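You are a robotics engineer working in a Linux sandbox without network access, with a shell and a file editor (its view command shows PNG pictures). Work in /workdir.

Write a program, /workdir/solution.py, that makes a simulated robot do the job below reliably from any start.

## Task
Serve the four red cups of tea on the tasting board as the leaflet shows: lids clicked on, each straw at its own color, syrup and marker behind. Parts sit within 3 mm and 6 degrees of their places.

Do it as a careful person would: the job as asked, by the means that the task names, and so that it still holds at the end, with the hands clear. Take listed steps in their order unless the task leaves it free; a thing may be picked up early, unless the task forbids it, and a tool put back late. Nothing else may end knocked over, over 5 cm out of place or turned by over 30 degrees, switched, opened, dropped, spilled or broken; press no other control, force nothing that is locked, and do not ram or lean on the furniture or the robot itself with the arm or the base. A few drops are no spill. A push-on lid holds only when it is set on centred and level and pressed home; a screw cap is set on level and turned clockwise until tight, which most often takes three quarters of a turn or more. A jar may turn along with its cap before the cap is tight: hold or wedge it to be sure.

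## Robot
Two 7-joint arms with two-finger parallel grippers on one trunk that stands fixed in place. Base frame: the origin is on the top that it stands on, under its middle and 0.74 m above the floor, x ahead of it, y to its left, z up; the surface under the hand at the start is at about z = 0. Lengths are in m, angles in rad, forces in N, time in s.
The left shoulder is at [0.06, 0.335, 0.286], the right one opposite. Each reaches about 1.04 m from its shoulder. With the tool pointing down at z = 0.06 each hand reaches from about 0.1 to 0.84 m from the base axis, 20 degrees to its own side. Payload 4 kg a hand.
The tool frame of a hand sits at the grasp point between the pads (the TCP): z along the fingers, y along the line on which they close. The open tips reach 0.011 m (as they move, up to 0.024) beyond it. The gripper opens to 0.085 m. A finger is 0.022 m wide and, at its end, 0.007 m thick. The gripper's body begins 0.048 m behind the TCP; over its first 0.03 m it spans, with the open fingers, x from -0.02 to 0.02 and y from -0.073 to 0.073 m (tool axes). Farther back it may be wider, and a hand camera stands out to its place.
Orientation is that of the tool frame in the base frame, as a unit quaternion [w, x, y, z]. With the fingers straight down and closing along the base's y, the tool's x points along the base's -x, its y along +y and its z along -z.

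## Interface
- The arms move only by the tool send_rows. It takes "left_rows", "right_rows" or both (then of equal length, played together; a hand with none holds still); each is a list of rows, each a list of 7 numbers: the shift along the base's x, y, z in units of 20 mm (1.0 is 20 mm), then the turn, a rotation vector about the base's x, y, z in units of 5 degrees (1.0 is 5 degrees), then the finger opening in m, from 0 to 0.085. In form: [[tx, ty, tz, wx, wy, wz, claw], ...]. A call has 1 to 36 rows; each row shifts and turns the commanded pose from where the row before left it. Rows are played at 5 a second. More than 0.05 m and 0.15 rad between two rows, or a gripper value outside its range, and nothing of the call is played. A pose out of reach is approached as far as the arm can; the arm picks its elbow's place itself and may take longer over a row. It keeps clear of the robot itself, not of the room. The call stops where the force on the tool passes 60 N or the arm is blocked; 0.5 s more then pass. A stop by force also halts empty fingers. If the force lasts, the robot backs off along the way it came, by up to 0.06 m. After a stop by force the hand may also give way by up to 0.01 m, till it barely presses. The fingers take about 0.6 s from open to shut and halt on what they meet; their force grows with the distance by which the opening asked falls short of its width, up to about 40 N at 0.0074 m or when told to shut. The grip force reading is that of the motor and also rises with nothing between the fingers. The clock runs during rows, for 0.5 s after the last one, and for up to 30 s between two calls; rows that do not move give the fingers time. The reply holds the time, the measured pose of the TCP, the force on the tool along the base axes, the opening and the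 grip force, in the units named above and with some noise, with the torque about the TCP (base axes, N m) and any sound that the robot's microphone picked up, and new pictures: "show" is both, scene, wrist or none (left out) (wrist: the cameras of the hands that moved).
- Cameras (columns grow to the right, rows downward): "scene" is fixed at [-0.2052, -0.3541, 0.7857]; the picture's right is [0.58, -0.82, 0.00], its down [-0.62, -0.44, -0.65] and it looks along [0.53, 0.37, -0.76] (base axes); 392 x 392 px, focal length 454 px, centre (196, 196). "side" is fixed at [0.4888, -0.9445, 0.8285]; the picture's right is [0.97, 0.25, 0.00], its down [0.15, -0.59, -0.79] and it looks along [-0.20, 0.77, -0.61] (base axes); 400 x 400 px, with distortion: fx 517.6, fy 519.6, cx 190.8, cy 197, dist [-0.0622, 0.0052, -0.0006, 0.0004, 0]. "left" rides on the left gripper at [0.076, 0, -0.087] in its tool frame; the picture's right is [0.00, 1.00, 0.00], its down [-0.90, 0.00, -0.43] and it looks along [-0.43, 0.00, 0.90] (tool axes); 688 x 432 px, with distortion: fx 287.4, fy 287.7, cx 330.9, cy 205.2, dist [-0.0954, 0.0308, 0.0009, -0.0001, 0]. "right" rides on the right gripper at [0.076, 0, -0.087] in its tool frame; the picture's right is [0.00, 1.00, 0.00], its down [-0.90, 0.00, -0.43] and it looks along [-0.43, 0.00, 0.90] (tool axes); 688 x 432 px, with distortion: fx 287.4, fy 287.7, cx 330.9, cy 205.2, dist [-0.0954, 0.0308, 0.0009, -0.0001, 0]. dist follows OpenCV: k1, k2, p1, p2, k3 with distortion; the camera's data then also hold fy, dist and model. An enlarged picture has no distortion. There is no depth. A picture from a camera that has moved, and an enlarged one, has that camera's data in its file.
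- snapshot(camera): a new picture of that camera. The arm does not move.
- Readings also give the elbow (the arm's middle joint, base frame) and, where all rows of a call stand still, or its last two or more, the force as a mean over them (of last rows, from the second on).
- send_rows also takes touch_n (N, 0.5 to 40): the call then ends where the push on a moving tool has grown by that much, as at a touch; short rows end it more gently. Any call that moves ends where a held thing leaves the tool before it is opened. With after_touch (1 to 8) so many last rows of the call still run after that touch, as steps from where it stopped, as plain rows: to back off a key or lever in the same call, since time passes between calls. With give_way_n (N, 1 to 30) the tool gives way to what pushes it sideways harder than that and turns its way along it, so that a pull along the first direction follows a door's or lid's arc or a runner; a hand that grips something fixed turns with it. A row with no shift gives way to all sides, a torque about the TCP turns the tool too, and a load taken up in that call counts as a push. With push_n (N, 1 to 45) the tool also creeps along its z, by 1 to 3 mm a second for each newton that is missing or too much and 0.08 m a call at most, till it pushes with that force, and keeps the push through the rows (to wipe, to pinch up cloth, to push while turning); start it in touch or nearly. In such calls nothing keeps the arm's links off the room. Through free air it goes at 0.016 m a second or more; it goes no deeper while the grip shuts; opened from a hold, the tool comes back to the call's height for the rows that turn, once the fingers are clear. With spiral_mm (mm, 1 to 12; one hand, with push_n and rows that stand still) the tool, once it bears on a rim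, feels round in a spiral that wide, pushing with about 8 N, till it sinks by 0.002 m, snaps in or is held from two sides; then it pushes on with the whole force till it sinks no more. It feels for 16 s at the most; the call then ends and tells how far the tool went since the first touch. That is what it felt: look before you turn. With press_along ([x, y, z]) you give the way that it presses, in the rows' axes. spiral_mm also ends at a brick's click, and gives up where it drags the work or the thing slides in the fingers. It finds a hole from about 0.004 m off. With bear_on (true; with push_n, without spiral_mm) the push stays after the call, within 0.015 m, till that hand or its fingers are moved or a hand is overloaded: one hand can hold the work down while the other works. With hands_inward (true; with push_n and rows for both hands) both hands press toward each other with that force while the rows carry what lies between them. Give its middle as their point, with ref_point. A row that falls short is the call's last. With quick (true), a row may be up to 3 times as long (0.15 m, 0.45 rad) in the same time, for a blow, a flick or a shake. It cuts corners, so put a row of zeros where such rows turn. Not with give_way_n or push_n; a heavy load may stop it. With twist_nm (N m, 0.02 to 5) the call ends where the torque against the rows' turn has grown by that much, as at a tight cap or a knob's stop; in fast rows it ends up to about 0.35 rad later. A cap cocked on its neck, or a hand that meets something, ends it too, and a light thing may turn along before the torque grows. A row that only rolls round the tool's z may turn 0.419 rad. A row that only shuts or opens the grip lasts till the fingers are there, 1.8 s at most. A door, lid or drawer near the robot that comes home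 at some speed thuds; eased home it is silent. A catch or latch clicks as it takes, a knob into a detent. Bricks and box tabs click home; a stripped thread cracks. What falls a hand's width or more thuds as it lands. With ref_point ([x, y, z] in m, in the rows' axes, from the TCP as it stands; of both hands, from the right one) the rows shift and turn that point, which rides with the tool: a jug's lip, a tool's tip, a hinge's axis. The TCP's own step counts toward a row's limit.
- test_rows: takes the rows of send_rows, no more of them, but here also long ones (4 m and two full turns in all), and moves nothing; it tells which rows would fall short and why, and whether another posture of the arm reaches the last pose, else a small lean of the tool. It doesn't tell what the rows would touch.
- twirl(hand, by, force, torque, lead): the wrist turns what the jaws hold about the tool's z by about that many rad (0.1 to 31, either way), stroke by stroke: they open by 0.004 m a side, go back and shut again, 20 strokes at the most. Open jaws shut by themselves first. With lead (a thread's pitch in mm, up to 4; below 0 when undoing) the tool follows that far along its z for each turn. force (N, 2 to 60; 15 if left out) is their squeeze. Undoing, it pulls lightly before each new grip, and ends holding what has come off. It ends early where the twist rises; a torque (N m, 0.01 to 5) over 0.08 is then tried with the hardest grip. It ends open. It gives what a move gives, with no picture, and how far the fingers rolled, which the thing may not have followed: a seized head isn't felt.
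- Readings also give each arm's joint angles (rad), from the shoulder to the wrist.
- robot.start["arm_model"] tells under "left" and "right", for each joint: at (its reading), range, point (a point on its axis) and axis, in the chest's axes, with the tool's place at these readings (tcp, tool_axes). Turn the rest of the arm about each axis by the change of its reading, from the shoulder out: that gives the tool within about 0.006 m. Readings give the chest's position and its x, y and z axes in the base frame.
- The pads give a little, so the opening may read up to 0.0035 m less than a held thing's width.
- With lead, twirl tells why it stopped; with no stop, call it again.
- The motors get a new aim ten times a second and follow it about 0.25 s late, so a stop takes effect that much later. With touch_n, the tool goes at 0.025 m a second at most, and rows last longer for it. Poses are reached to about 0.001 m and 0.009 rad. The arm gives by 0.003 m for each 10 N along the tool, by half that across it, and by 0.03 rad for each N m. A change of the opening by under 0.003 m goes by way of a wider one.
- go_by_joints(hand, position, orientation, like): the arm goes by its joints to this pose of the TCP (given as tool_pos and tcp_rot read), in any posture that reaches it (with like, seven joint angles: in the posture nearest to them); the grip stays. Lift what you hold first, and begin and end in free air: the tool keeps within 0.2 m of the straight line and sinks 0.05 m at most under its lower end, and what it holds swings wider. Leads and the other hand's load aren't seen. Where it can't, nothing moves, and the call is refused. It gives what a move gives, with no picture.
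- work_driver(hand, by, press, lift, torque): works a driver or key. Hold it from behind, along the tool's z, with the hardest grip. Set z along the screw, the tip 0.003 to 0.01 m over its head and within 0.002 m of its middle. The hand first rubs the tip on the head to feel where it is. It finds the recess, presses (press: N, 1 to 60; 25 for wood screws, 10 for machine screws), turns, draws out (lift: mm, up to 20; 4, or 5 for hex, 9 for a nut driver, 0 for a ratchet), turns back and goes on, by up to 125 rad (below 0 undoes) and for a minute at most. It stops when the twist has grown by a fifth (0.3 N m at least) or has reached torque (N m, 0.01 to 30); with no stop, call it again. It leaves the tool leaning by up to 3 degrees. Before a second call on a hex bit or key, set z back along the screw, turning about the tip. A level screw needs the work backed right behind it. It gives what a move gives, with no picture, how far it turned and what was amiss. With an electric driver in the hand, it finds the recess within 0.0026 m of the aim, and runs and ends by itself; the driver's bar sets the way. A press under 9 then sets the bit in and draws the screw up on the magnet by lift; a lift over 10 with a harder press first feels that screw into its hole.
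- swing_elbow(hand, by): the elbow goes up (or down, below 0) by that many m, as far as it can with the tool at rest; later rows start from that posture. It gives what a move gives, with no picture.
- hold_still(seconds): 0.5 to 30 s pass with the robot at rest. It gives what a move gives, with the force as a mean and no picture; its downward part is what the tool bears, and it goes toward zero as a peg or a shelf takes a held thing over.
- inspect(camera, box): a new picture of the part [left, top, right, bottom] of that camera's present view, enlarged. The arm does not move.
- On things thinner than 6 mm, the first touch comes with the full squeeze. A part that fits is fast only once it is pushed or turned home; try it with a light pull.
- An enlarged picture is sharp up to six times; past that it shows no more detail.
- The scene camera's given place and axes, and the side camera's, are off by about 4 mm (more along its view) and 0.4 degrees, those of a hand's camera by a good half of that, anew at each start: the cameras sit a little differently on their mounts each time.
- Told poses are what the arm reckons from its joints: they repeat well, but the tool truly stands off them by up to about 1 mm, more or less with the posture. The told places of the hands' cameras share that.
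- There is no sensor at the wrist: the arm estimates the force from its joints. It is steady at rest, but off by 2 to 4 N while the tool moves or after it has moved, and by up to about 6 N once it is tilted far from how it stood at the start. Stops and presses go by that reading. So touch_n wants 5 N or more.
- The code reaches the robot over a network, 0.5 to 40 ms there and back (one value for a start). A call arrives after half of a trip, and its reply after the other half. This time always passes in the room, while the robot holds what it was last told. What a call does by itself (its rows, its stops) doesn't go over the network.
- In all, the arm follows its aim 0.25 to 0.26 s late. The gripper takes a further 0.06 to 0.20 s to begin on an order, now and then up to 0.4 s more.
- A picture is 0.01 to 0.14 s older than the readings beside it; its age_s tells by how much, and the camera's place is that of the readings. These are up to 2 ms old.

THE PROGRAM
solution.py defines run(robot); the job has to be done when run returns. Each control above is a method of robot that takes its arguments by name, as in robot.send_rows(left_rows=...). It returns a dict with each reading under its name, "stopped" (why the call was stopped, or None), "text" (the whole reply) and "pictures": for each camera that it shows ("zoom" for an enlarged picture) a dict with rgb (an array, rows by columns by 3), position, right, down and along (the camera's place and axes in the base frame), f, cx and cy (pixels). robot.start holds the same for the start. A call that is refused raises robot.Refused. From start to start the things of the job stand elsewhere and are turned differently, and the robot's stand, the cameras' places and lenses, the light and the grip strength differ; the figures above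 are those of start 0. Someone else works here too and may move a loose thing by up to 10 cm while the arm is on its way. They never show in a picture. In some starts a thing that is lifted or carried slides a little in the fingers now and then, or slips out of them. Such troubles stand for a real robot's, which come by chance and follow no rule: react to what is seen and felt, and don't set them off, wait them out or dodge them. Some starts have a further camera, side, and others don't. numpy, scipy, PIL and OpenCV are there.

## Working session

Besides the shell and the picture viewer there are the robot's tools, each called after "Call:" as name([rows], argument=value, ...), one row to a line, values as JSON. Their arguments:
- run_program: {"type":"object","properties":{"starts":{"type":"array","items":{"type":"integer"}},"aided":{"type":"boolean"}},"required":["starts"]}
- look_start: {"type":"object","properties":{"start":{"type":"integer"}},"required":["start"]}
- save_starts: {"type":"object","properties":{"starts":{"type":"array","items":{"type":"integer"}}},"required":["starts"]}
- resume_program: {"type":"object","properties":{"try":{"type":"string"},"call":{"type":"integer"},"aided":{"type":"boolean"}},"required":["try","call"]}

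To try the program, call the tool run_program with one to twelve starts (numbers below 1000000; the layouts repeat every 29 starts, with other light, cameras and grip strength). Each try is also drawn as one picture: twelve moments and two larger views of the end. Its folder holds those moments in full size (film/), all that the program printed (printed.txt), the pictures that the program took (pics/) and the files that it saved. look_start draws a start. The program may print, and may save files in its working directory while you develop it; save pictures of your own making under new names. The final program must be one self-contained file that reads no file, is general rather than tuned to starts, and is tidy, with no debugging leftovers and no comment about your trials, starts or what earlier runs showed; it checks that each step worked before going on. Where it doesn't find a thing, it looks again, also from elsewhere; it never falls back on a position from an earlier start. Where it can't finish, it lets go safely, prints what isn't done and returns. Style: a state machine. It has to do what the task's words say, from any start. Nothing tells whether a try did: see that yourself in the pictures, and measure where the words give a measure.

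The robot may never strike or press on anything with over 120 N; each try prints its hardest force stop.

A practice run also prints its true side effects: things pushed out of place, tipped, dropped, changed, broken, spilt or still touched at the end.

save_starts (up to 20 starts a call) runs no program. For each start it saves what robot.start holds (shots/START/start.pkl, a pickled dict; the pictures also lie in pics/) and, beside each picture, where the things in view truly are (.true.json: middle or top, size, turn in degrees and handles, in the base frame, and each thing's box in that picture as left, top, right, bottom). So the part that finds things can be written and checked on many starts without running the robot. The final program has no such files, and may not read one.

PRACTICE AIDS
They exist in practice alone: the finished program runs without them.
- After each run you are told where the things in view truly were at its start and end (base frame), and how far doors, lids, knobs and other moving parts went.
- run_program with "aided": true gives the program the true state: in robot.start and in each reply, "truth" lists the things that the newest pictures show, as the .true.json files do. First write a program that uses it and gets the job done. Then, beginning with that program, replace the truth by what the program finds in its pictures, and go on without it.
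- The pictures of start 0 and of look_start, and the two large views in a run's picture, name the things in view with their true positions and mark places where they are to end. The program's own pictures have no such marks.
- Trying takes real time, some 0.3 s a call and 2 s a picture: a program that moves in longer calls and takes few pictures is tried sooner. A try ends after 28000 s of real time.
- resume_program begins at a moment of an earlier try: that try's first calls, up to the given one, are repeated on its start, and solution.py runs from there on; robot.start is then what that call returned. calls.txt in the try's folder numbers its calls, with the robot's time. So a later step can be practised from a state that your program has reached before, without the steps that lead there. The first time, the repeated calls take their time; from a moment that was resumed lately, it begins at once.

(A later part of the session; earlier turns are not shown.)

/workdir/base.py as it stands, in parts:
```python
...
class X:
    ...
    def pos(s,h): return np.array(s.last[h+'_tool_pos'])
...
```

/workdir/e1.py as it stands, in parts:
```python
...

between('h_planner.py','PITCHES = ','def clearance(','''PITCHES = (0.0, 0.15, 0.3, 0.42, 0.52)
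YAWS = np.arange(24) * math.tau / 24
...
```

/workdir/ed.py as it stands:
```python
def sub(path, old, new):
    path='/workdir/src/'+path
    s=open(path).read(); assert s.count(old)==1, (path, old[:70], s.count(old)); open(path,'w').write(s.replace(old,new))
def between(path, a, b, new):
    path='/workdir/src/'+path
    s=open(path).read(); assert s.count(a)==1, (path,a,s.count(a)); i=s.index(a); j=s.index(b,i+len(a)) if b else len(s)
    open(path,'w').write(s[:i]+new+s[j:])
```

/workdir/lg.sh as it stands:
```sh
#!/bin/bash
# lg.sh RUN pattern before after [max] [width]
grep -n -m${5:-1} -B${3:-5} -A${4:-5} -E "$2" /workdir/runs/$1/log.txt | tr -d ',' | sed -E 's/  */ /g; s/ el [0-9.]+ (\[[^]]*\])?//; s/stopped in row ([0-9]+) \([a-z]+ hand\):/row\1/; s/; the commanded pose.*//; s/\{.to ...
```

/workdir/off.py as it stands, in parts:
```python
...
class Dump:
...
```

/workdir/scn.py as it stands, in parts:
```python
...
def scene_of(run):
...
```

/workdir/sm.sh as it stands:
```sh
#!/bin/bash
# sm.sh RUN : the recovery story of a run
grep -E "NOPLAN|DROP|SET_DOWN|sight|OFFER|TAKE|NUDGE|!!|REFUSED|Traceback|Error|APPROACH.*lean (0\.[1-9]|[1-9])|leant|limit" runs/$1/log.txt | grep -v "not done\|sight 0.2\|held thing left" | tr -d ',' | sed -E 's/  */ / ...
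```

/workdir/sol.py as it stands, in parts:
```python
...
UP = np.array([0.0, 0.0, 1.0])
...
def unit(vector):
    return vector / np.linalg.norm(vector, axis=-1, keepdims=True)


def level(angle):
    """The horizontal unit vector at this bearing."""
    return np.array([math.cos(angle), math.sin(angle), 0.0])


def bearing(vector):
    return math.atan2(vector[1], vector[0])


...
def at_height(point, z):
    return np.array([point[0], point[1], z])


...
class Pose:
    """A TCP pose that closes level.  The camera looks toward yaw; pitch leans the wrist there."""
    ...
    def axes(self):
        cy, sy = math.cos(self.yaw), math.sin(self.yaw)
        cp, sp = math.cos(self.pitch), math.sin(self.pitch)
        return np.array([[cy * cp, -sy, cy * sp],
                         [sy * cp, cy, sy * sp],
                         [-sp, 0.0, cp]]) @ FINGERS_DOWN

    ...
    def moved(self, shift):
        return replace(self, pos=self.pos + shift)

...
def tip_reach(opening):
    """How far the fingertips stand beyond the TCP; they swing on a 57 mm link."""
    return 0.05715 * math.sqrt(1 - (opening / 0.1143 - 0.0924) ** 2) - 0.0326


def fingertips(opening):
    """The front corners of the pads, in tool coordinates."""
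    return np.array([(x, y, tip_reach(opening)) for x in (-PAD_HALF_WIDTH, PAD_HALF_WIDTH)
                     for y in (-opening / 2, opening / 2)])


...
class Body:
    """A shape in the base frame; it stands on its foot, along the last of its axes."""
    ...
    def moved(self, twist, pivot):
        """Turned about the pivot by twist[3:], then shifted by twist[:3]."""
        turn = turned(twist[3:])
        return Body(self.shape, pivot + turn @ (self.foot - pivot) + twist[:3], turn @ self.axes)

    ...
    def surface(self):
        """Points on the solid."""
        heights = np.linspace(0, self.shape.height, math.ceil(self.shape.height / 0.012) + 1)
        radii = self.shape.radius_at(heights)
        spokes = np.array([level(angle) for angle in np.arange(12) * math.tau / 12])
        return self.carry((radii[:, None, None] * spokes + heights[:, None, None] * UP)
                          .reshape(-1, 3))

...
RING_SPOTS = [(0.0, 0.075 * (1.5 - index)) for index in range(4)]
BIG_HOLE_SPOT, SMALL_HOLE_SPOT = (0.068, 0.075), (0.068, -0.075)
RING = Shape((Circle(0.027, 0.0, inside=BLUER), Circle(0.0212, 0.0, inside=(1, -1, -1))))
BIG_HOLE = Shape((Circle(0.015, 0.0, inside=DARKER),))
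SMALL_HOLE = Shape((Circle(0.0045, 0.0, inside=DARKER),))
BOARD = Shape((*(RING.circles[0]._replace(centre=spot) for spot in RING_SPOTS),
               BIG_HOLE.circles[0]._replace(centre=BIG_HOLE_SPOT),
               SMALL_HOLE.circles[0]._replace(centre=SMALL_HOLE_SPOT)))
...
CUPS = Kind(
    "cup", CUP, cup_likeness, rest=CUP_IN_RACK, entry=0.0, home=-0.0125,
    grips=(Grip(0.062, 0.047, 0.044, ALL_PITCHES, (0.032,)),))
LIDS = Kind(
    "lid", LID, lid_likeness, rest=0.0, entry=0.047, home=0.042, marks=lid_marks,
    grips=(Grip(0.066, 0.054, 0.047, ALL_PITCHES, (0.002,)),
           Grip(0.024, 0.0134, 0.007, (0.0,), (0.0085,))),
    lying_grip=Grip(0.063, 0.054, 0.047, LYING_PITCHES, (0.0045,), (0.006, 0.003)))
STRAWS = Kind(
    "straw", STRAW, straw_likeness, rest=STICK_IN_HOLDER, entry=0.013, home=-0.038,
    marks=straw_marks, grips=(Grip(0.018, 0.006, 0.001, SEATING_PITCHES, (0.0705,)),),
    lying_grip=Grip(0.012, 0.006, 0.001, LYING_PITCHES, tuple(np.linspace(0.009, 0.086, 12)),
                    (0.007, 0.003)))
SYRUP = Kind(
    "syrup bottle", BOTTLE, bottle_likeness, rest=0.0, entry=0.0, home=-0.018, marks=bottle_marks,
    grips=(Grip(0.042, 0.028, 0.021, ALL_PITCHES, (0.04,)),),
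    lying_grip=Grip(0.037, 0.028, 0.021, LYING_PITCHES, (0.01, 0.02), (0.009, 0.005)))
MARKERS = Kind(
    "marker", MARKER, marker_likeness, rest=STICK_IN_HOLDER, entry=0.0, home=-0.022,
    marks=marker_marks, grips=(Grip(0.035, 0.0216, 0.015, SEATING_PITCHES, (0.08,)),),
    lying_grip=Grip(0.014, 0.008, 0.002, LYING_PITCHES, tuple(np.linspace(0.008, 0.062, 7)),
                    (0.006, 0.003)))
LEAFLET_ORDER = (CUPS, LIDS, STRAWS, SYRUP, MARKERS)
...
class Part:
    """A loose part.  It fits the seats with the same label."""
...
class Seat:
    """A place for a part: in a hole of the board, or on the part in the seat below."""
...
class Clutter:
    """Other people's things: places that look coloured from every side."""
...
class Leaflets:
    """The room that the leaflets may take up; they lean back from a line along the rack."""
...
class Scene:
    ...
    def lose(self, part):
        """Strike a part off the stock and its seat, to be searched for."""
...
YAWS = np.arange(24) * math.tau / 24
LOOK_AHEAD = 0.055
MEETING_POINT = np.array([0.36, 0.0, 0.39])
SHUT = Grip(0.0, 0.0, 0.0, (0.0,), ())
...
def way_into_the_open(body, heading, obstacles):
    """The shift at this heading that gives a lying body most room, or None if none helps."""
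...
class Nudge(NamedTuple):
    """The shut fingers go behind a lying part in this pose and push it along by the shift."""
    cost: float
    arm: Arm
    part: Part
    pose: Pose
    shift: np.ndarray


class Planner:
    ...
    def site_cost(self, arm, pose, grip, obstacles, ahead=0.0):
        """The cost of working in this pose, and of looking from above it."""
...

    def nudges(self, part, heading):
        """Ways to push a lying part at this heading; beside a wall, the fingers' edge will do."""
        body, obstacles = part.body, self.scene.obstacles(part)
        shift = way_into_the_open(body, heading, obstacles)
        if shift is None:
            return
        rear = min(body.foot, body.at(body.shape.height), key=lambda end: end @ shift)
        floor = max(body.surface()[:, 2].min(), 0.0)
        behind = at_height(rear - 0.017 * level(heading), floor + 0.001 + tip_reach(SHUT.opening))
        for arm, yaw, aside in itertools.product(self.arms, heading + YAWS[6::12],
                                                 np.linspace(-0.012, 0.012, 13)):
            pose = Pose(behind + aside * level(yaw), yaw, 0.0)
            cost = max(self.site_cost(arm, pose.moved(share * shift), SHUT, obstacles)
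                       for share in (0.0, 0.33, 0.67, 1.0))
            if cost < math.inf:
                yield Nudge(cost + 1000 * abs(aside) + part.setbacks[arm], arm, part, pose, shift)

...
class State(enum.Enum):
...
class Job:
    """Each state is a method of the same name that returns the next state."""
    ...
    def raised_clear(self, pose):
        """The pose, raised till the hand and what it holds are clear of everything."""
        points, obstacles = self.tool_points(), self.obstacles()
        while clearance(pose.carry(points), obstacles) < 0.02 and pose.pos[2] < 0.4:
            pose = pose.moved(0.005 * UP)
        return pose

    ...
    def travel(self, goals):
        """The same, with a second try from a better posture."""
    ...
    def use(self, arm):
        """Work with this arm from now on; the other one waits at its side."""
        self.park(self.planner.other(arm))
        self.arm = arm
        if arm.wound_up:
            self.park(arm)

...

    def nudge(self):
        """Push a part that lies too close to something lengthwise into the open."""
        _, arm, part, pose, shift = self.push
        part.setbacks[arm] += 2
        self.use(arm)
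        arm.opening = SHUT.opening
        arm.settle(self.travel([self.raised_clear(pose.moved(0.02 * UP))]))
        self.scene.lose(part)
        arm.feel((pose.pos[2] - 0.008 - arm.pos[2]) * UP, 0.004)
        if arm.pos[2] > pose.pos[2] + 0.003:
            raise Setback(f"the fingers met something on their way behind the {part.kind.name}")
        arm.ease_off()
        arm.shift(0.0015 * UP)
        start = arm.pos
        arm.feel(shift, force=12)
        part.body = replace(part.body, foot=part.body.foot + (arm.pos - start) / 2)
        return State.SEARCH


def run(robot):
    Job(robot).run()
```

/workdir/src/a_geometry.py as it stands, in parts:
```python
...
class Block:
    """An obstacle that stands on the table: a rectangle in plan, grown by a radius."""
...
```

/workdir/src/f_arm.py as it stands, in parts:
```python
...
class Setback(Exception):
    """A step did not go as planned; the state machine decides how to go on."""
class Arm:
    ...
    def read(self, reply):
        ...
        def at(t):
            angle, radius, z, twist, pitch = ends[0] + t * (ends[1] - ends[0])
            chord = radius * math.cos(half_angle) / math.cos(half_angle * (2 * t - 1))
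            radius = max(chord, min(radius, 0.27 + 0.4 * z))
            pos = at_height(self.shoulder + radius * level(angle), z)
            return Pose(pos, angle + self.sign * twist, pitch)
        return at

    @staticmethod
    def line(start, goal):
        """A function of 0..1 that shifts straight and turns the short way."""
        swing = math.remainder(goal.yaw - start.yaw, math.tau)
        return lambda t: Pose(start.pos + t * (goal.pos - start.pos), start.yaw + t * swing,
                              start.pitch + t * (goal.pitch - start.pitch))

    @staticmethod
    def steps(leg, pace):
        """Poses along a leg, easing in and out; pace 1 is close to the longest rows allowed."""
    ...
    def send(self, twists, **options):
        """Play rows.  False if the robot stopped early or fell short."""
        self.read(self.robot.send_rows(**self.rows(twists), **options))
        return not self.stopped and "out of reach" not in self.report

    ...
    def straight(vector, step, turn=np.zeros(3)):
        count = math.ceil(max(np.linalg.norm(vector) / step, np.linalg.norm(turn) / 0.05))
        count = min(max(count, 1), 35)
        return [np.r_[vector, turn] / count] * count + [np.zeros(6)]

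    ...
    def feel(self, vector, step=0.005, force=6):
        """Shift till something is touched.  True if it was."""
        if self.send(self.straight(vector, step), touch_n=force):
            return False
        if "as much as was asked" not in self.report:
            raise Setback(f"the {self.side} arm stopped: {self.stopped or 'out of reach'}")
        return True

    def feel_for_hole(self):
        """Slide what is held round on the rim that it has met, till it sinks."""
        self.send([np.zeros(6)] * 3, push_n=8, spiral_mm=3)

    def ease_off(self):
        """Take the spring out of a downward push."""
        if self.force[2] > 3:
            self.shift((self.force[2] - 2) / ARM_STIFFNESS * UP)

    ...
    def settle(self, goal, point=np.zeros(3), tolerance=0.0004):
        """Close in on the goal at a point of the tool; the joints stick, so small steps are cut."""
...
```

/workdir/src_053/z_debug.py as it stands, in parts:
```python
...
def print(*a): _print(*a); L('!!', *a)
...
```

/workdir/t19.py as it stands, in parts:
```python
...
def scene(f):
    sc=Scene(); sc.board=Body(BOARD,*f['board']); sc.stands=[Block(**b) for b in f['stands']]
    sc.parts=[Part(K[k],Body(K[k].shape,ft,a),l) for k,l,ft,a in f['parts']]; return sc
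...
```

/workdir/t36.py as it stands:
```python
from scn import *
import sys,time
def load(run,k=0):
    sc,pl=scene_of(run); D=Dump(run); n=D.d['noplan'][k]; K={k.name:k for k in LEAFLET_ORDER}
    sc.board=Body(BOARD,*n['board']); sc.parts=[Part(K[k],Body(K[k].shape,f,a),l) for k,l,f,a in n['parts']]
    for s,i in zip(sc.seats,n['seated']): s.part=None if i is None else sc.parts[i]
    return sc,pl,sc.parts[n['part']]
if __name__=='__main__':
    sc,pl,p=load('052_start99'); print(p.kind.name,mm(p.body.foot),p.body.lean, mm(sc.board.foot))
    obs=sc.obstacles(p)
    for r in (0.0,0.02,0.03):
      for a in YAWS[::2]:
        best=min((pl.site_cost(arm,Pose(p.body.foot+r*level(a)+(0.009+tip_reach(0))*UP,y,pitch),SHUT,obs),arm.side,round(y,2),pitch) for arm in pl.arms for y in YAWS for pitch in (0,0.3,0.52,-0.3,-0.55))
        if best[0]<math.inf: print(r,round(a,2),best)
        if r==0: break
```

```bash
cd /workdir && cat > e2.py <<'EOF'
from ed import *
between('h_planner.py', '    def nudges(self', '    @staticmethod\n    def offers', '''    def nudges(self, part, heading, along):
        """Ways to move a lying part at this heading, with the fingers that far from its rear end.

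        Beside a wall, the fingers' edge will do.
        """
        body, obstacles = part.body, self.scene.obstacles(part)
        shift = way_into_the_open(body, heading, obstacles)
        if shift is None:
            return
        rear, front = sorted((body.foot, body.at(body.shape.height)), key=lambda end: end @ shift)
        floor = max(body.surface()[:, 2].min(), 0.0)
        spot = at_height(rear + along * unit(front - rear), floor + 0.001 + tip_reach(SHUT.opening))
        for arm, yaw, aside in itertools.product(self.arms, heading + YAWS[6::12],
                                                 np.linspace(-0.012, 0.012, 13)):
            pose = Pose(spot + aside * level(yaw), yaw, 0.0)
            if self.site_cost(arm, pose, SHUT, obstacles) == math.inf:
                continue
            cost = max(self.site_cost(arm, pose.moved(share * shift), SHUT, obstacles)
                       for share in (0.0, 0.33, 0.67, 1.0))
            if cost < math.inf:
                yield Nudge(cost + 1000 * abs(aside) + part.setbacks[arm], arm, part, pose, shift)

    def next_nudge(self, parts):
        """The best way to get a long part that lies out of grasp into the open; pushes go first."""
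        for part in filter(lambda part: part.may_roll, parts):
            on_top = np.linspace(0.02, part.kind.shape.height - 0.01, 4)
            for along, veer in itertools.product((-0.017, *on_top), VEERS):
                headings = {bearing(part.body.axes[:, 2]) + side * veer + back
                            for side in (-1, 1) for back in (0.0, math.pi)}
                nudges = [nudge for heading in headings
                          for nudge in self.nudges(part, heading, along)]
                if nudges:
                    return min(nudges, key=lambda nudge: nudge.cost)
        return None

''')
sub('h_planner.py', 'LOOK_AHEAD = 0.055\n', 'VEERS = (0.0, 0.03, 0.06, 0.1, 0.15, 0.22, 0.3)\nLOOK_AHEAD = 0.055\n')
sub('h_planner.py', '"""The shut fingers go behind a lying part in this pose and push it along by the shift."""', '"""The shut fingers come down behind or on a lying part and take it along by the shift."""')
between('k_job.py', '    def nudge(self):', '\n\ndef run', '''    def nudge(self):
        """Push or draw a part that lies too close to something lengthwise into the open."""
        _, arm, part, pose, shift = self.push
        part.setbacks[arm] += 2
        self.use(arm)
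        arm.opening = SHUT.opening
        arm.settle(self.travel([self.raised_clear(pose.moved(0.02 * UP))]))
        self.scene.lose(part)
        arm.feel((pose.pos[2] - 0.008 - arm.pos[2]) * UP, 0.004)
        start = arm.pos
        if start[2] > pose.pos[2] + 0.003 + 2 * part.kind.shape.radius:
            raise Setback(f"the fingers met something on their way to the {part.kind.name}")
        if start[2] > pose.pos[2] + 0.003:
            arm.drag(shift)
        else:
            arm.ease_off()
            arm.shift(0.0015 * UP)
            arm.feel(shift, force=12)
        part.body = replace(part.body, foot=part.body.foot + (arm.pos - start) * (0.5, 0.5, 0.0))
        return State.SEARCH
''')
sub('f_arm.py', '''    def feel_for_hole(self):''', '''    def drag(self, vector):
        """Shift while bearing down on what lies under the fingertips."""
        self.send(self.straight(vector, 0.005), push_n=8)

    def feel_for_hole(self):''')
EOF
python3 e2.py && ./build.sh src/z_debug.py && awk 'length>100' sol.py; cat > t37.py <<'EOF'
from t36 import *
import glob
for run in ['054_start122','045_start72','048_start0','048_start16','048_start19','048_start2','048_start24','048_start8','049_start0','049_start16','049_start24','049_start8','050_start10','050_start16','050_start24','050_start26','050_start4','050_start8','052_start104']:
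    try: sc,pl,p=load(run)
    except Exception as e: print(run,'?',repr(e)[:50]); continue
    t=time.time(); n=pl.next_nudge([p])
    b=p.body
    print(run,p.kind.name,mm(b.middle).round(),round(math.degrees(bearing(b.axes[:,2]))),n and (round(n.cost,1),n.arm.side,mm(n.pose.pos).round(),mm(n.shift).round(),'along',round(1000*(n.pose.pos-b.middle)@unit(n.shift)+500*b.shape.height)),round(time.time()-t,1))
EOF
python3 t37.py; cat src/y_drop.py src/w_straws.py src/w_slot.py
```

```text
054_start122 straw [ 289. -172.    3.] 94 (np.float64(3.1), 'left', array([ 290., -188.,   25.]), array([   8., -100.,    0.]), 'along', 63) 1.0
045_start72 straw [287.  64.   3.] 89 (np.float64(17.2), 'right', array([277., 128.,  26.]), array([  -4., -200.,    0.]), 'along', -17) 0.1
048_start0 straw [301. 100.   3.] 97 (np.float64(12.8), 'right', array([317.,  37.,  25.]), array([-13., 139.,   0.]), 'along', -17) 0.5
048_start16 straw [335. 189.   3.] -89 (np.float64(15.1), 'right', array([327., 124.,  25.]), array([ -4., 160.,   0.]), 'along', -17) 0.1
048_start19 straw [312.  62.   4.] -105 (np.float64(16.6), 'left', array([306.,  -5.,  26.]), array([ 8., 18.,  0.]), 'along', -16) 0.4
048_start2 straw [383.  53.   5.] -87 (np.float64(13.1), 'right', array([377.,  16.,  25.]), array([  -2., -220.,    0.]), 'along', 85) 6.2
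048_start24 straw [384.  40.   4.] 90 (np.float64(12.8), 'right', array([376., -24.,  26.]), array([  0., 220.,   0.]), 'along', -17) 0.4
048_start8 straw [335.  42.   2.] -90 (np.float64(15.1), 'right', array([325., 106.,  25.]), array([   0., -180.,    0.]), 'along', -17) 0.3
049_start0 straw [338. 121.   2.] -90 (np.float64(15.2), 'right', array([328., 186.,  25.]), array([  -1., -220.,    0.]), 'along', -17) 0.2
049_start16 straw [336.  17.   2.] 90 (np.float64(13.3), 'right', array([328.,  81.,  25.]), array([   0., -160.,    0.]), 'along', -17) 0.2
049_start24 straw [350. -16.   3.] -87 (np.float64(14.6), 'right', array([357.,  49.,  25.]), array([  10., -220.,    0.]), 'along', -17) 0.3
049_start8 straw [335.  47.   2.] -89 (np.float64(15.1), 'right', array([326., -18.,  25.]), array([ -3., 220.,   0.]), 'along', -17) 0.3
050_start10 straw [142. -87.   2.] 96 (np.float64(14.4), 'left', array([135., -59.,  25.]), array([ -17., -139.,    0.]), 'along', 21) 1.8
050_start16 marker [328. 120.   8.] -91 (np.float64(7.2), 'right', array([327., 187.,  25.]), array([  -3., -220.,    0.]), 'along', -17) 0.2
050_start24 straw [382. 158.   3.] -86 (np.float64(15.1), 'right', array([376.,  93.,  25.]), array([ -8., 120.,   0.]), 'along', -17) 0.2
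050_start26 straw [386. -80.   3.] -88 (np.float64(15.1), 'left', array([374., -16.,  25.]), array([   3., -100.,    0.]), 'along', -17) 0.2
050_start4 straw [336. 116.   2.] -90 (np.float64(15.3), 'right', array([327., 180.,  25.]), array([  -1., -220.,    0.]), 'along', -17) 0.2
050_start8 straw [334.  32.   2.] 89 (np.float64(15.1), 'right', array([325.,  97.,  25.]), array([   1., -100.,    0.]), 'along', -17) 0.5
052_start104 straw [379. -39.   3.] 100 (np.float64(5.1), 'left', array([368.,  25.,  25.]), array([   4., -140.,    0.]), 'along', -16) 1.5


# ---- practice only: let go of parts in mid-carry and record how they land ----
_rng = np.random.default_rng(int(time.time() * 1000) % 2 ** 31)
_get = _Robot.__getattr__
def _ga(s, name):
    call = _get(s, name)
    if name != 'send_rows': return call
    def g(**k):
        job = _G['job']
        if _G['state'] in ('carry',) and job.hold and _G.get('want') and _G['want'](job):
            key = job.arm.side + '_rows'; rows = k[key]; i = int(_rng.integers(min(3, len(rows) - 1), len(rows)))
            claw = rows[0][6]; kind = job.plan.part.kind
            rows = [list(r) for r in rows[:i + 3]]
            for r in rows[i:]: r[6] = min(job.plan.grip.width + 0.006, 0.085)
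            call(**{key: rows})
            rep = dict(call(**{key: [[0, 0, 0, 0, 0, 0, claw]]}))
            rep['stopped'] = 'the held thing left the tool'; _G['drops'] = _G.get('drops', 0) + 1
            _G['dropped'] = _G.get('dropped', []) + [job.plan.part]
            L('   DROP', kind.name, i, len(k[key]))
            return rep
        return call(**k)
    return g
_Robot.__getattr__ = _ga
_G['want'] = lambda job: job.plan.part.kind is STRAWS and job.plan.part not in _G.get('dropped', [])
_choose = Job.choose
def _ch(self):
    r = _choose(self)
    return State.FINISH if r is State.APPROACH and self.plan.part.kind is SYRUP else r
Job.choose = _ch
MOST_SETBACKS = 16

# ---- practice only: lay straws and sticks along the walls of the board and the rack ----
_rng = np.random.default_rng(int(time.time() * 1000) % 2 ** 31)
_carry = Job.carry
def _c(self):
    part, arm, sc = self.plan.part, self.arm, self.scene
    if part.kind not in (STRAWS, MARKERS) or part in _G.setdefault('dropped', []) or len(_G['dropped']) > 0 and part.kind is STRAWS: return _carry(self)
    _G['dropped'].append(part)
    for _ in range(60):
        b, side = [(sc.stands[0], -1), (sc.board_block, 1), (sc.board_block, -1)][_rng.choice(3, p=(0.5, 0.3, 0.2))]
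        r = part.kind.shape.radius
        spot = at_height(b.centre + side * (b.half_size[0] + r + 0.0015) * level(b.yaw) + _rng.uniform(-0.08, 0.08) * level(b.yaw + math.pi / 2), 0.004)
        yaw = b.yaw + _rng.choice((-1, 1)) * math.pi / 2
        pose = Pose(np.zeros(3), yaw, slant(self.hold) + 0.25); pose = pose.moved(spot - pose.carry(self.hold.foot))
        if self.planner.site_cost(arm, pose, self.plan.grip, sc.obstacles(part)) < 12 and self.follow_route([self.raised_clear(pose)]):
            arm.feel(pose.pos - arm.pos); L('   DROP', part.kind.name, _mm(spot))
            arm.grip(self.plan.grip.opening); self.robot.hold_still(seconds=1); arm.shift(0.05 * UP); arm.width = 0.0
            raise Setback('laid down')
    return _carry(self)
Job.carry = _c
MOST_SETBACKS = 16
```

Call:
run_program(starts=[122])

```text
start 122: the program ran to its end; ended at 646 s after 463 calls; force stops 0; side effects: none; picture: runs/057_start122/film.png
truly, at the start (base frame, m): tasting board middle [0.201, -0.1, 0.016], turned -90.0 degrees; sample cup middle [0.335, 0.118, 0.049], turned -90.0 degrees; reusable straw middle [0.345, -0.28, 0.055], turned -90.0 degrees; sample cup middle [0.335, 0.043, 0.049], turned -90.0 degrees; reusable straw middle [0.345, -0.208, 0.055], turned -90.0 degrees; sample cup middle [0.335, -0.032, 0.049], turned -90.0 degrees; reusable straw middle [0.345, -0.316, 0.055], turned -90.0 degrees; sample cup middle [0.335, -0.107, 0.049], turned -90.0 degrees; reusable straw middle [0.345, -0.244, 0.055], turned -90.0 degrees; syrup bottle middle [0.482, -0.41, 0.038], turned -90.0 degrees; order marker middle [0.345, -0.352, 0.057], turned -90.0 degrees; cup lid middle [-0.004, -0.214, 0.007], turned -118.0 degrees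; cup lid middle [0.122, 0.139, 0.007], turned -83.0 degrees; cup lid middle [0.269, -0.331, 0.007], turned -101.0 degrees; cup lid middle [0.2, 0.115, 0.007], turned -85.0 degrees; leaflet middle [0.512, -0.078, 0.133], turned -88.0 degrees
truly, at the end (base frame, m): tasting board middle [0.201, -0.1, 0.016], turned -90.0 degrees; sample cup middle [0.178, 0.014, 0.043], turned -45.0 degrees; reusable straw middle [0.178, 0.014, 0.071], turned 165.0 degrees; sample cup middle [0.177, -0.062, 0.043], turned -153.0 degrees; reusable straw middle [0.177, -0.062, 0.071], turned 165.0 degrees; sample cup middle [0.176, -0.137, 0.043], turned -91.0 degrees; reusable straw middle [0.177, -0.137, 0.071], turned -180.0 degrees; sample cup middle [0.176, -0.213, 0.043], turned 20.0 degrees; reusable straw middle [0.177, -0.213, 0.071], turned -60.0 degrees; syrup bottle middle [0.244, -0.025, 0.052], turned 61.0 degrees; order marker middle [0.242, -0.177, 0.06], turned -45.0 degrees; cup lid middle [0.176, -0.137, 0.068], turned 2.0 degrees; cup lid middle [0.177, -0.062, 0.068], turned -158.0 degrees; cup lid middle [0.176, -0.213, 0.068], turned -130.0 degrees; cup lid middle [0.178, 0.014, 0.068], turned 162.0 degrees; thumb knob middle [0.185, 0.481, 0.123], turned -90.0 degrees
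carry: the right arm stopped: stopped in row 14 (right hand): the held thing left the tool; the commanded pose is now the measured one
searches 1
calls 463 views 107 clock 646.5 cpu 74 setbacks 1
```

```bash
cd /workdir && ./sm.sh 057_start122 170; grep -A12 "NUDGE" runs/057_start122/log.txt | cut -c1-200 | head -40
```

```text
 249.0 sight 0.05 lid [39 40 41 42] 0.82 [181.9 107.6 6.3] lean 0 
```

Call:
save_starts(starts=[122])

```text
shots/122: start.pkl, pics/000_scene.true.json, pics/000_right.true.json, pics/000_left.true.json, pics/000_side.true.json
```

```bash
cd /workdir && cat > mkres.py <<'EOF'
# mkres.py RUN START k : a practice piece that restores the job's knowledge at NOPLAN k
from t36 import *
import base64,zlib,sys
run,start,k=sys.argv[1],sys.argv[2],int(sys.argv[3])
scene_of(run); D=Dump(run); st=pickle.load(open(f'shots/{start}/start.pkl','rb'))
st['pictures']={c:{a:b for a,b in p.items() if a!='rgb'} for c,p in st['pictures'].items()}; st.pop('truth',None)
blob=dict(start=st,scene=pickle.load(open(f'runs/{run}/scene.pkl','rb')),n=D.d['noplan'][k],fix=D.d['fix'],gains=D.d['gains'])
open('src/r_res.py','w').write('''
import base64, zlib
_B = pickle.loads(zlib.decompress(base64.b64decode(%r)))
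_init = Job.__init__
def _ji(self, robot):
    now = robot.start; robot.start = _B['start']; _init(self, robot); robot.start = now
    for a in self.arms: a.read(now); a.camera_fix = _B['fix'][a.side]; a.colour_gains = _B['gains'][a.side]
    sc, d, n, K = self.scene, _B['scene'], _B['n'], {k.name: k for k in LEAFLET_ORDER}
    sc.board = Body(BOARD, *n['board']); sc.stands = [Block(**b) for b in d['stands']]
    sc.parts = [Part(K[k], Body(K[k].shape, f, a), l) for k, l, f, a in n['parts']]; sc.parts[n['part']].astray = True
    r = sc.stands[0]; sc.leaflets = Leaflets(r.centre + 0.045 * level(r.yaw), level(r.yaw))
    sc.clutter = Clutter.__new__(Clutter); sc.clutter.tree = spatial.cKDTree(d['clutter'])
    hole = lambda sh, sp: Body(sh, np.array([*sp, 0.0]))
    sc.seats = [Seat('bottle', SYRUP, hole=hole(BIG_HOLE, BIG_HOLE_SPOT)), Seat('marker', MARKERS, hole=hole(SMALL_HOLE, SMALL_HOLE_SPOT))]
    for i, (sp, c) in enumerate(zip(RING_SPOTS, d['seats'])):
        cup = Seat('cup', CUPS, i, hole=hole(RING, sp)); lid = Seat('lid', LIDS, below=cup); sc.seats += [cup, lid, Seat('straw', STRAWS, c, below=lid)]
    for s, i in zip(sc.seats, n['seated']): s.part = None if i is None else sc.parts[i]
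Job.__init__ = _ji
Job.survey = lambda self: State.CHOOSE
''' % base64.b64encode(zlib.compress(pickle.dumps(blob))).decode())
EOF
python3 mkres.py 054_start122 122 0 && ./build.sh src/z_debug.py src/r_res.py && wc -c solution.py
```

```text
140310 solution.py
```

Call:
resume_program(try="054_start122", call=438)

```text
start 122: the program ran to its end; ended at 984 s after 205 calls; force stops 0; side effects: none; picture: runs/059_start122/film.png
truly, at the start (base frame, m): tasting board middle [0.201, -0.1, 0.016], turned -90.0 degrees; sample cup middle [0.335, 0.118, 0.049], turned -90.0 degrees; reusable straw middle [0.345, -0.28, 0.055], turned -90.0 degrees; sample cup middle [0.335, 0.043, 0.049], turned -90.0 degrees; reusable straw middle [0.345, -0.208, 0.055], turned -90.0 degrees; sample cup middle [0.335, -0.032, 0.049], turned -90.0 degrees; reusable straw middle [0.345, -0.316, 0.055], turned -90.0 degrees; sample cup middle [0.335, -0.107, 0.049], turned -90.0 degrees; reusable straw middle [0.345, -0.244, 0.055], turned -90.0 degrees; syrup bottle middle [0.482, -0.41, 0.038], turned -90.0 degrees; order marker middle [0.345, -0.352, 0.057], turned -90.0 degrees; cup lid middle [-0.004, -0.214, 0.007], turned -118.0 degrees; cup lid middle [0.122, 0.139, 0.007], turned -83.0 degrees; cup lid middle [0.269, -0.331, 0.007], turned -101.0 degrees; cup lid middle [0.2, 0.115, 0.007], turned -85.0 degrees; leaflet middle [0.512, -0.078, 0.133], turned -88.0 degrees
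truly, at the end (base frame, m): tasting board middle [0.201, -0.1, 0.016], turned -90.0 degrees; sample cup middle [0.178, 0.014, 0.043], turned -46.0 degrees; reusable straw middle [0.178, 0.014, 0.071], turned 15.0 degrees; sample cup middle [0.177, -0.063, 0.043], turned -155.0 degrees; reusable straw middle [0.177, -0.063, 0.071], turned 132.0 degrees; sample cup middle [0.177, -0.137, 0.043], turned -94.0 degrees; reusable straw middle [0.176, -0.137, 0.071], turned -72.0 degrees; sample cup middle [0.175, -0.213, 0.043], turned 15.0 degrees; reusable straw middle [0.175, -0.212, 0.071], turned -84.0 degrees; syrup bottle middle [0.245, -0.025, 0.052], turned 61.0 degrees; order marker middle [0.243, -0.175, 0.06], turned -45.0 degrees; cup lid middle [0.177, -0.137, 0.068], turned 2.0 degrees; cup lid middle [0.177, -0.063, 0.068], turned -158.0 degrees; cup lid middle [0.175, -0.213, 0.068], turned -131.0 degrees; cup lid middle [0.178, 0.014, 0.068], turned -70.0 degrees; thumb knob middle [0.185, 0.481, 0.123], turned -90.0 degrees
carry: the left arm stopped: stopped in row 8 (left hand): the held thing left the tool; the commanded pose is now the measured one
searches 2
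calls 205 views 44 clock 983.6 cpu 35 setbacks 1
```

```bash
cd /workdir && ./sm.sh 058_start122 170; grep -A12 "NUDGE" runs/058_start122/log.txt | cut -c1-200 | head -40
```

```text
grep: runs/058_start122/log.txt: No such file or directory
grep: runs/058_start122/log.txt: No such file or directory
```

```bash
cd /workdir && ./sm.sh 059_start122 170; grep -A12 "NUDGE" runs/059_start122/log.txt | cut -c1-200 | head -40
```

```text
 619.3 NOPLAN straw [288.6 -172.0 3.2] lean 90
 619.3 NUDGE
 683.3 sight 0.05 straw [4 5 6 7] 0.68 [291.0 -208.7 2.5] lean 90 
 698.7 APPROACH straw right cost 13.6 yaw -1.46 slant -1.82 h 0.088 [285.6 -161.5 2.4] lean 1.57
 710.2 OFFER
 718.4 TAKE
 789.4 sight 0.05 straw [16 17 18 19] 0.89 [294.5 -60.1 40.6] lean 90 
 803.8 APPROACH straw right cost 5.8 yaw 3.81 slant 1.57 h 0.051 [257.2 -89.5 40.5] lean 1.57
 818.8 OFFER
 829.8 TAKE
 619.3 NUDGE
 626.9    #2 r 25r [347.7, -596.8, 360.3] F [-0.9, 0.6, -2.9] w 0.0851 0.0 el 0.69 [-0.05, 0.24, 0.92, 1.49, -0.19, 1.51, 2.55]  
 630.1    #3 go_by_joints  [347.5, -596.5, 359.5] el [0.1138, -0.3898, 0.6991] [-0.77, 0.19, -0.03, 1.47, 0.01, 1.48, 2.33] 
 635.4    #5 l 23r [407.9, 239.6, 220.6] F [1.6, -0.3, 0.5] w 0.0 27.5 el 0.69 [-0.08, 0.25, -0.41, 1.89, 0.12, 1.02, 2.0]  
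 640.5    #6 l 23r [289.9, -187.6, 74.8] F [1.7, -2.6, 0.8] w 0.0 27.7 el 0.55 [0.89, 0.9, -0.5, 1.35, 0.46, 1.01, 1.59]  
 643.8    #7 l 16r [290.0, -187.4, 29.6] F [0.7, 1.5, 1.7] w 0.0 24.0 el 0.53 [0.9, 0.96, -0.47, 1.38, 0.49, 0.92, 1.57] {'touch_n': 6} stopped in row 14 (left hand): TOUCH; the commanded pose now lie
 648.5    #8 l 21r [298.7, -287.1, 23.8] F [0.4, 3.9, 8.8] w 0.0 27.1 el 0.45 [1.03, 1.17, -0.47, 0.88, 0.47, 1.18, 1.64] {'push_n': 8} 
 648.5 SEARCH
 650.0    #9 l 5r [297.7, -287.9, 75.1] F [1.1, -1.3, -0.1] w 0.0 27.2 el 0.48   
 652.4    #11 l 9r [220.2, -221.6, 194.8] F [2.8, -2.8, 0.9] w 0.0851 0.0 el 0.55   
 655.1    #14 l 10r [318.4, -181.8, 194.5] F [0.2, -1.8, 0.5] w 0.0851 0.1 el 0.61 [0.69, 0.69, -0.48, 1.37, 0.04, 1.0, 1.07]  
 657.7    #17 l 10r [322.9, -289.0, 194.5] F [0.2, 0.2, 0.4] w 0.0851 0.0 el 0.59 [1.15, 0.74, -0.04, 1.17, 0.04, 0.93, -0.06]  
 661.0    #20 l 13r [356.0, -120.0, 212.9] F [1.7, -1.5, 0.0] w 0.0851 0.0 el 0.63 [1.1, 0.62, 0.19, 1.31, -0.11, 1.23, -0.76]  
```

```bash
cd /workdir && ./lg.sh 054_start121 "stopped short" 22 22 1 190; cp -r src src_059
```

```text
479- 519.9 fit straw [86] 0.93 [395.5 -515.2 7.0] d [-0.2 0.0 0.1] lean [0.0 0.0] 
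480- 519.9 fit straw [86 85] 0.91 [395.6 -515.3 7.2] d [0.1 -0.1 0.2] lean [0.0 0.0] 
481- 521.0 #377 r 2r [395.7 -510.9 104.5] F [-1.2 -1.5 0.7] w 0.018 0.1
482- 521.9 #378 r 1r [395.7 -510.9 104.4] F [-0.6 -1.8 0.6] w 0.006 32.2
483- 523.6 #379 r 6r [395.7 -510.7 139.3] F [-1.8 -2.1 -2.4] w 0.006 31.3
484- 523.6 CARRY
485- 529.6 #381 r 27r [335.3 -440.6 197.2] F [-1.1 -1.6 -1.6] w 0.006 32.1 
486- 535.3 #382 r 26r [258.8 -383.6 197.1] F [-0.1 0.8 -1.7] w 0.006 31.7 
487- 535.3 AIM
488- 535.3 fit straw [87] 0.6 [256.6 -378.7 99.8] d [0.8 1.1 -0.1] lean [0.3 -0.2] 
489- 535.3 fit straw [87] 0.5 [257.5 -380.3 90.4] d [1.6 -0.6 -9.5] lean [-2.7 5.1] 
490- 535.3 fit straw [87] 0.57 [256.7 -378.6 99.8] d [0.8 1.1 -0.1] lean [0.1 -0.2] 
491- 535.3 fit lid [88] 0.91 [229.1 -331.9 62.3] d [-0.1 -0.4 0.4] lean [0.4 -0.1] 
492- 535.3 INSERT
493- 537.1 #385 r 5r [230.4 -336.2 196.9] F [0.5 -1.3 -0.3] w 0.006 31.8
494- 537.1 fit straw [89] 0.54 [229.4 -331.2 99.5] d [0.1 0.2 -0.0] lean [-0.2 -0.1] 
495- 537.1 fit straw [89] 0.71 [226.9 -327.6 94.5] d [-2.4 3.9 -5.0] lean [2.4 -3.3] 
496- 537.1 fit straw [89] 0.69 [226.6 -327.2 97.1] d [-2.8 4.2 -2.4] lean [2.3 -3.0] 
497- 538.6 #387 r 4r [230.6 -336.0 184.6] F [-0.1 -0.9 -0.7] w 0.006 31.8T 
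498- 539.7 #388 r 3r [229.8 -334.6 183.8] F [-1.8 -2.4 -1.1] w 0.006 32.3
499- 540.6 #389 r 2r [229.3 -333.9 183.7] F [-1.6 -0.9 -0.5] w 0.006 32.1
500- 542.5 #390 r 22r [228.6 -334.1 171.5] F [1.0 -1.3 0.7] w 0.006 32.2 T row7 TOUCH
501: 542.5 !! insert: the blue straw stopped short of its place
502- 542.5 RECOVER
503- 543.8 #391 r 4r [228.7 -333.6 201.5] F [-0.1 -0.1 -1.0] w 0.006 31.9
504- 543.8 CARRY
505- 545.9 #393 r 8r [268.6 -372.8 202.4] F [-1.7 -0.5 -1.8] w 0.006 32.0
506- 545.9 AIM
507- 545.9 fit straw [90] 0.56 [267.9 -370.3 99.7] d [-0.0 -0.2 0.0] lean [0.6 0.2] 
508- 545.9 fit straw [90] 0.76 [271.9 -374.2 100.7] d [4.0 -4.1 1.0] lean [-2.3 3.0] 
509- 545.9 fit straw [90] 0.84 [272.1 -374.5 99.1] d [4.2 -4.4 -0.5] lean [-3.9 4.6] 
510- 545.9 fit lid [91] 0.9 [229.3 -331.7 62.4] d [0.1 -0.2 0.5] lean [0.4 -0.1] 
511- 545.9 INSERT
512- 547.7 #396 r 5r [230.4 -334.4 202.2] F [0.5 -1.8 -1.4] w 0.006 31.8
513- 547.7 fit straw [92] 0.75 [228.6 -331.4 100.5] d [-0.2 0.2 -0.0] lean [0.5 0.5] 
514- 547.7 fit straw [92] 0.74 [225.1 -328.0 98.5] d [-3.7 3.6 -2.0] lean [3.3 -2.3] 
515- 547.7 fit straw [92] 0.19 [233.9 -342.7 101.8] d [5.1 -11.1 1.3] lean [-2.5 7.3] 
516- 549.4 #398 r 5r [230.6 -334.7 183.0] F [-1.8 0.7 -0.9] w 0.006 32.3T 
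517- 550.3 #399 r 2r [230.7 -334.7 183.1] F [-1.7 0.7 -0.9] w 0.006 32.0
518- 551.2 #400 r 2r [230.7 -334.7 183.1] F [-1.6 0.7 -0.8] w 0.006 32.3
519- 552.1 #401 r 2r [231.7 -333.9 183.0] F [-1.0 0.6 -1.2] w 0.006 31.9
520- 553.0 #402 r 2r [231.7 -333.9 183.1] F [-1.4 0.7 -1.3] w 0.006 31.6
521- 554.0 #403 r 2r [230.9 -334.5 183.4] F [-0.5 -0.5 -1.0] w 0.006 32.0
522- 558.9 #404 r 22r [231.1 -334.5 120.6] F [-1.1 -0.5 -0.2] w 0.006 31.9 T 
523- 558.9 RELEASE
```

```bash
cd /workdir && cat dv.py; python3 dv.py 054_start121 3 0.9 87:x 89:x 90:x 89:0 89:1 90:2; grep -h "fit straw" runs/054_start1*/log.txt | awk '{print $5}' | sort -n | awk '{a[NR]=$1} END{print a[1],a[int(NR*0.05)],a[int(NR*0.25)],a[int(NR*0.5)]}'
```

```text
# dv.py RUN cols scale view[:fitindex]... : pictures of a run with the fitted outlines
from off import *
import sys
D=Dump(sys.argv[1]); ims=[]
for a in sys.argv[4:]:
    n,*k=a.split(':'); v=D.view(int(n)); b=D.bodies(int(n))
    ims.append(draw(v,[] if k==['x'] else [b[int(k[0])]] if k else b[-1:],mask=False))
sheet(ims,'a.png',int(sys.argv[2]),float(sys.argv[3]),sys.argv[4:])
0.19 0.69 0.84 0.89
```

View /workdir/a.png

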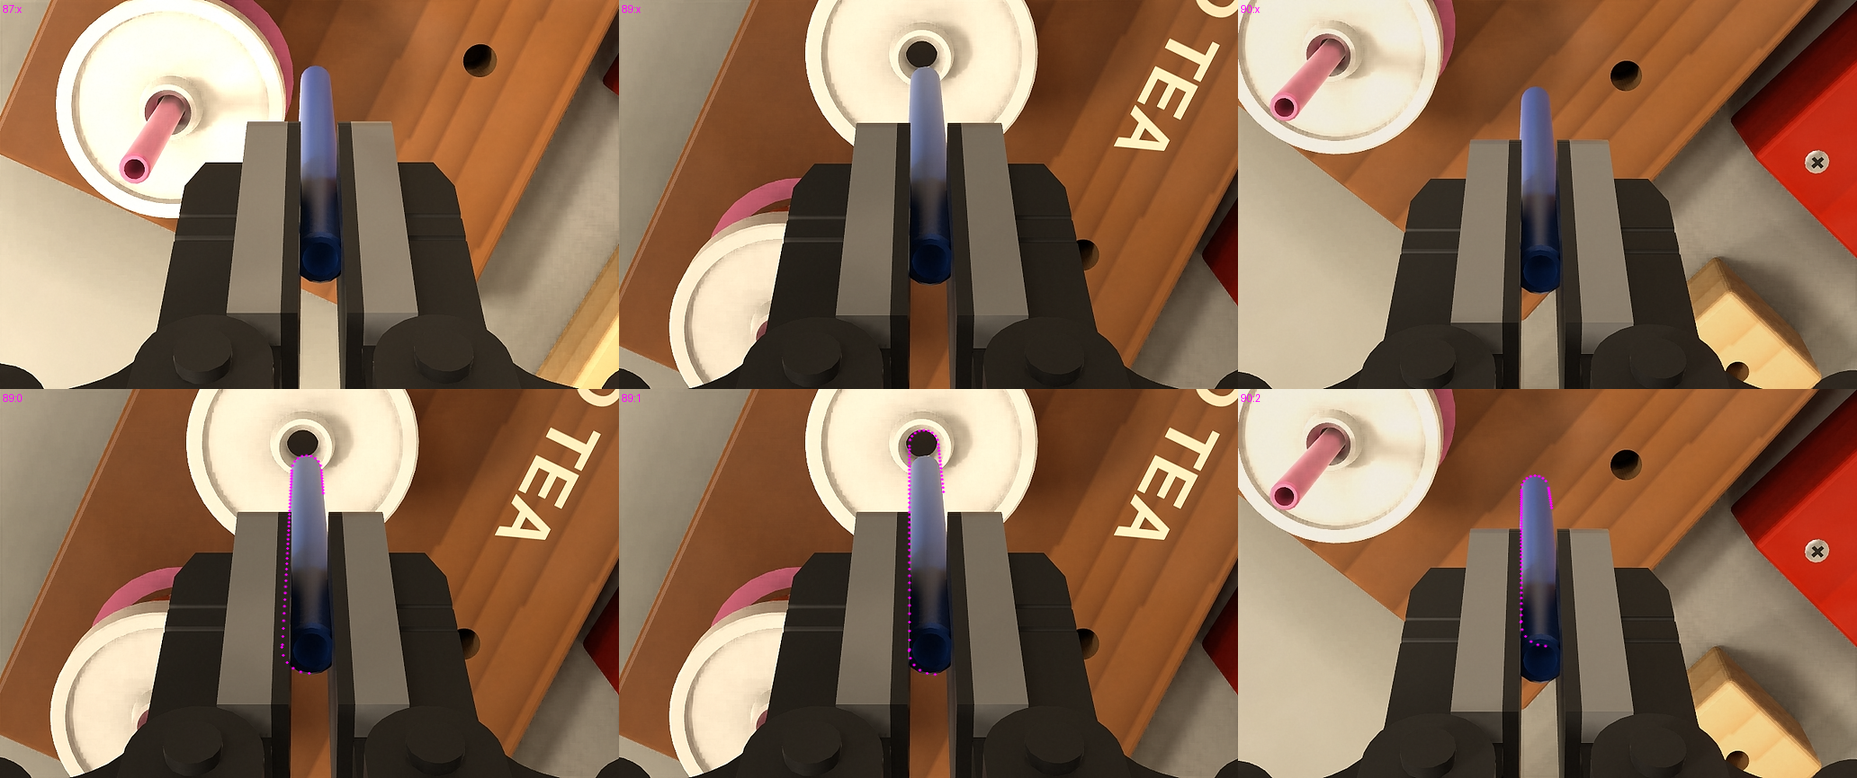

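```bash
cd /workdir && ./build.sh && awk 'length>100' solution.py; sed -n 52,118p src/g_scene.py; python3 -m pyflakes solution.py 2>&1 | head; grep -n -i -E "open\(|pickle|debug|trial|start [0-9]|earlier run|TODO" solution.py; wc solution.py; python3 - <<'EOF'
import ast,re,collections
s=open('/workdir/solution.py').read(); t=ast.parse(s)
names=[n.name for n in ast.walk(t) if isinstance(n,(ast.FunctionDef,ast.ClassDef))]
for n in t.body:
    if isinstance(n,ast.Assign):
        names+=[x.id for tg in n.targets for x in ast.walk(tg) if isinstance(x,ast.Name)]
print([n for n in names if len(re.findall(r'\b'+n+r'\b',s))<2])
EOF
```

```text
                    (0.007, 0.003)))
SYRUP = Kind(
    "syrup bottle", BOTTLE, bottle_likeness, rest=0.0, entry=0.0, home=-0.018, marks=bottle_marks,
    grips=(Grip(0.042, 0.028, 0.021, ALL_PITCHES, (0.04,)),),
    lying_grip=Grip(0.037, 0.028, 0.021, LYING_PITCHES, (0.01, 0.02), (0.009, 0.005)))
MARKERS = Kind(
    "marker", MARKER, marker_likeness, rest=STICK_IN_HOLDER, entry=0.0, home=-0.022,
    marks=marker_marks, grips=(Grip(0.035, 0.0216, 0.015, SEATING_PITCHES, (0.08,)),),
    lying_grip=Grip(0.014, 0.008, 0.002, LYING_PITCHES, tuple(np.linspace(0.008, 0.062, 7)),
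                    (0.006, 0.003)))
LEAFLET_ORDER = (CUPS, LIDS, STRAWS, SYRUP, MARKERS)


@dataclass(eq=False)
class Part:
    """A loose part.  It fits the seats with the same label."""
    kind: Kind
    body: Body
    label: object = None
    astray: bool = False
    setbacks: collections.Counter = field(default_factory=collections.Counter)
    failed_picks: list = field(default_factory=list)

    @property
    def fallen(self):
        return self.body.lean > 0.09

    @property
    def may_roll(self):
        return self.body.lean > 1.0 and self.kind in (STRAWS, SYRUP, MARKERS)

    @property
    def block(self):
        body = self.body
        return Block(body.middle, body.surface()[:, 2].max(), max(body.shape.radius, 0.004),
                     (apart(body.foot, body.middle), 0.0), bearing(body.axes[:, 2]))


@dataclass(eq=False)
class Seat:
    """A place for a part: in a hole of the board, or on the part in the seat below."""
    name: str
    kind: Kind
    label: object = None
    hole: Body = None
    below: "Seat" = None
    part: Part = None


class Clutter:
    """Other people's things: places that look coloured from every side."""
    top = 0.16

    def __init__(self, views, known):
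        cells = PLAN[::3, ::3].astype(float)
        filled = np.ones(cells.shape[:2], bool)
        for block in known:
            filled &= block.distance(cells.reshape(-1, 3)).reshape(filled.shape) > 0.015
        points = [np.array([[0.0, 0.0, -1.0]])]
        for z in np.arange(0.012, self.top, 0.015):
            seen = plain = 0
            for view in views:
                pixels = view.lens.project(cells + z * UP)
                shown = sample(view.clear, pixels) > 0.99
                seen = seen + shown
                plain = plain + shown * (sample(view.hsv[..., 1], pixels) < 0.27)
            filled &= (seen > 1) & (plain < 0.2 * seen)
python3.13: No module named pyflakes
1678:def way_into_the_open(body, heading, obstacles):
1841:        shift = way_into_the_open(body, heading, obstacles)
  2495  12701 115068 solution.py
['choose', 'approach', 'aim', 'insert', 'release', 'review', 'finish', 'recover', 'search', 'offer']
```

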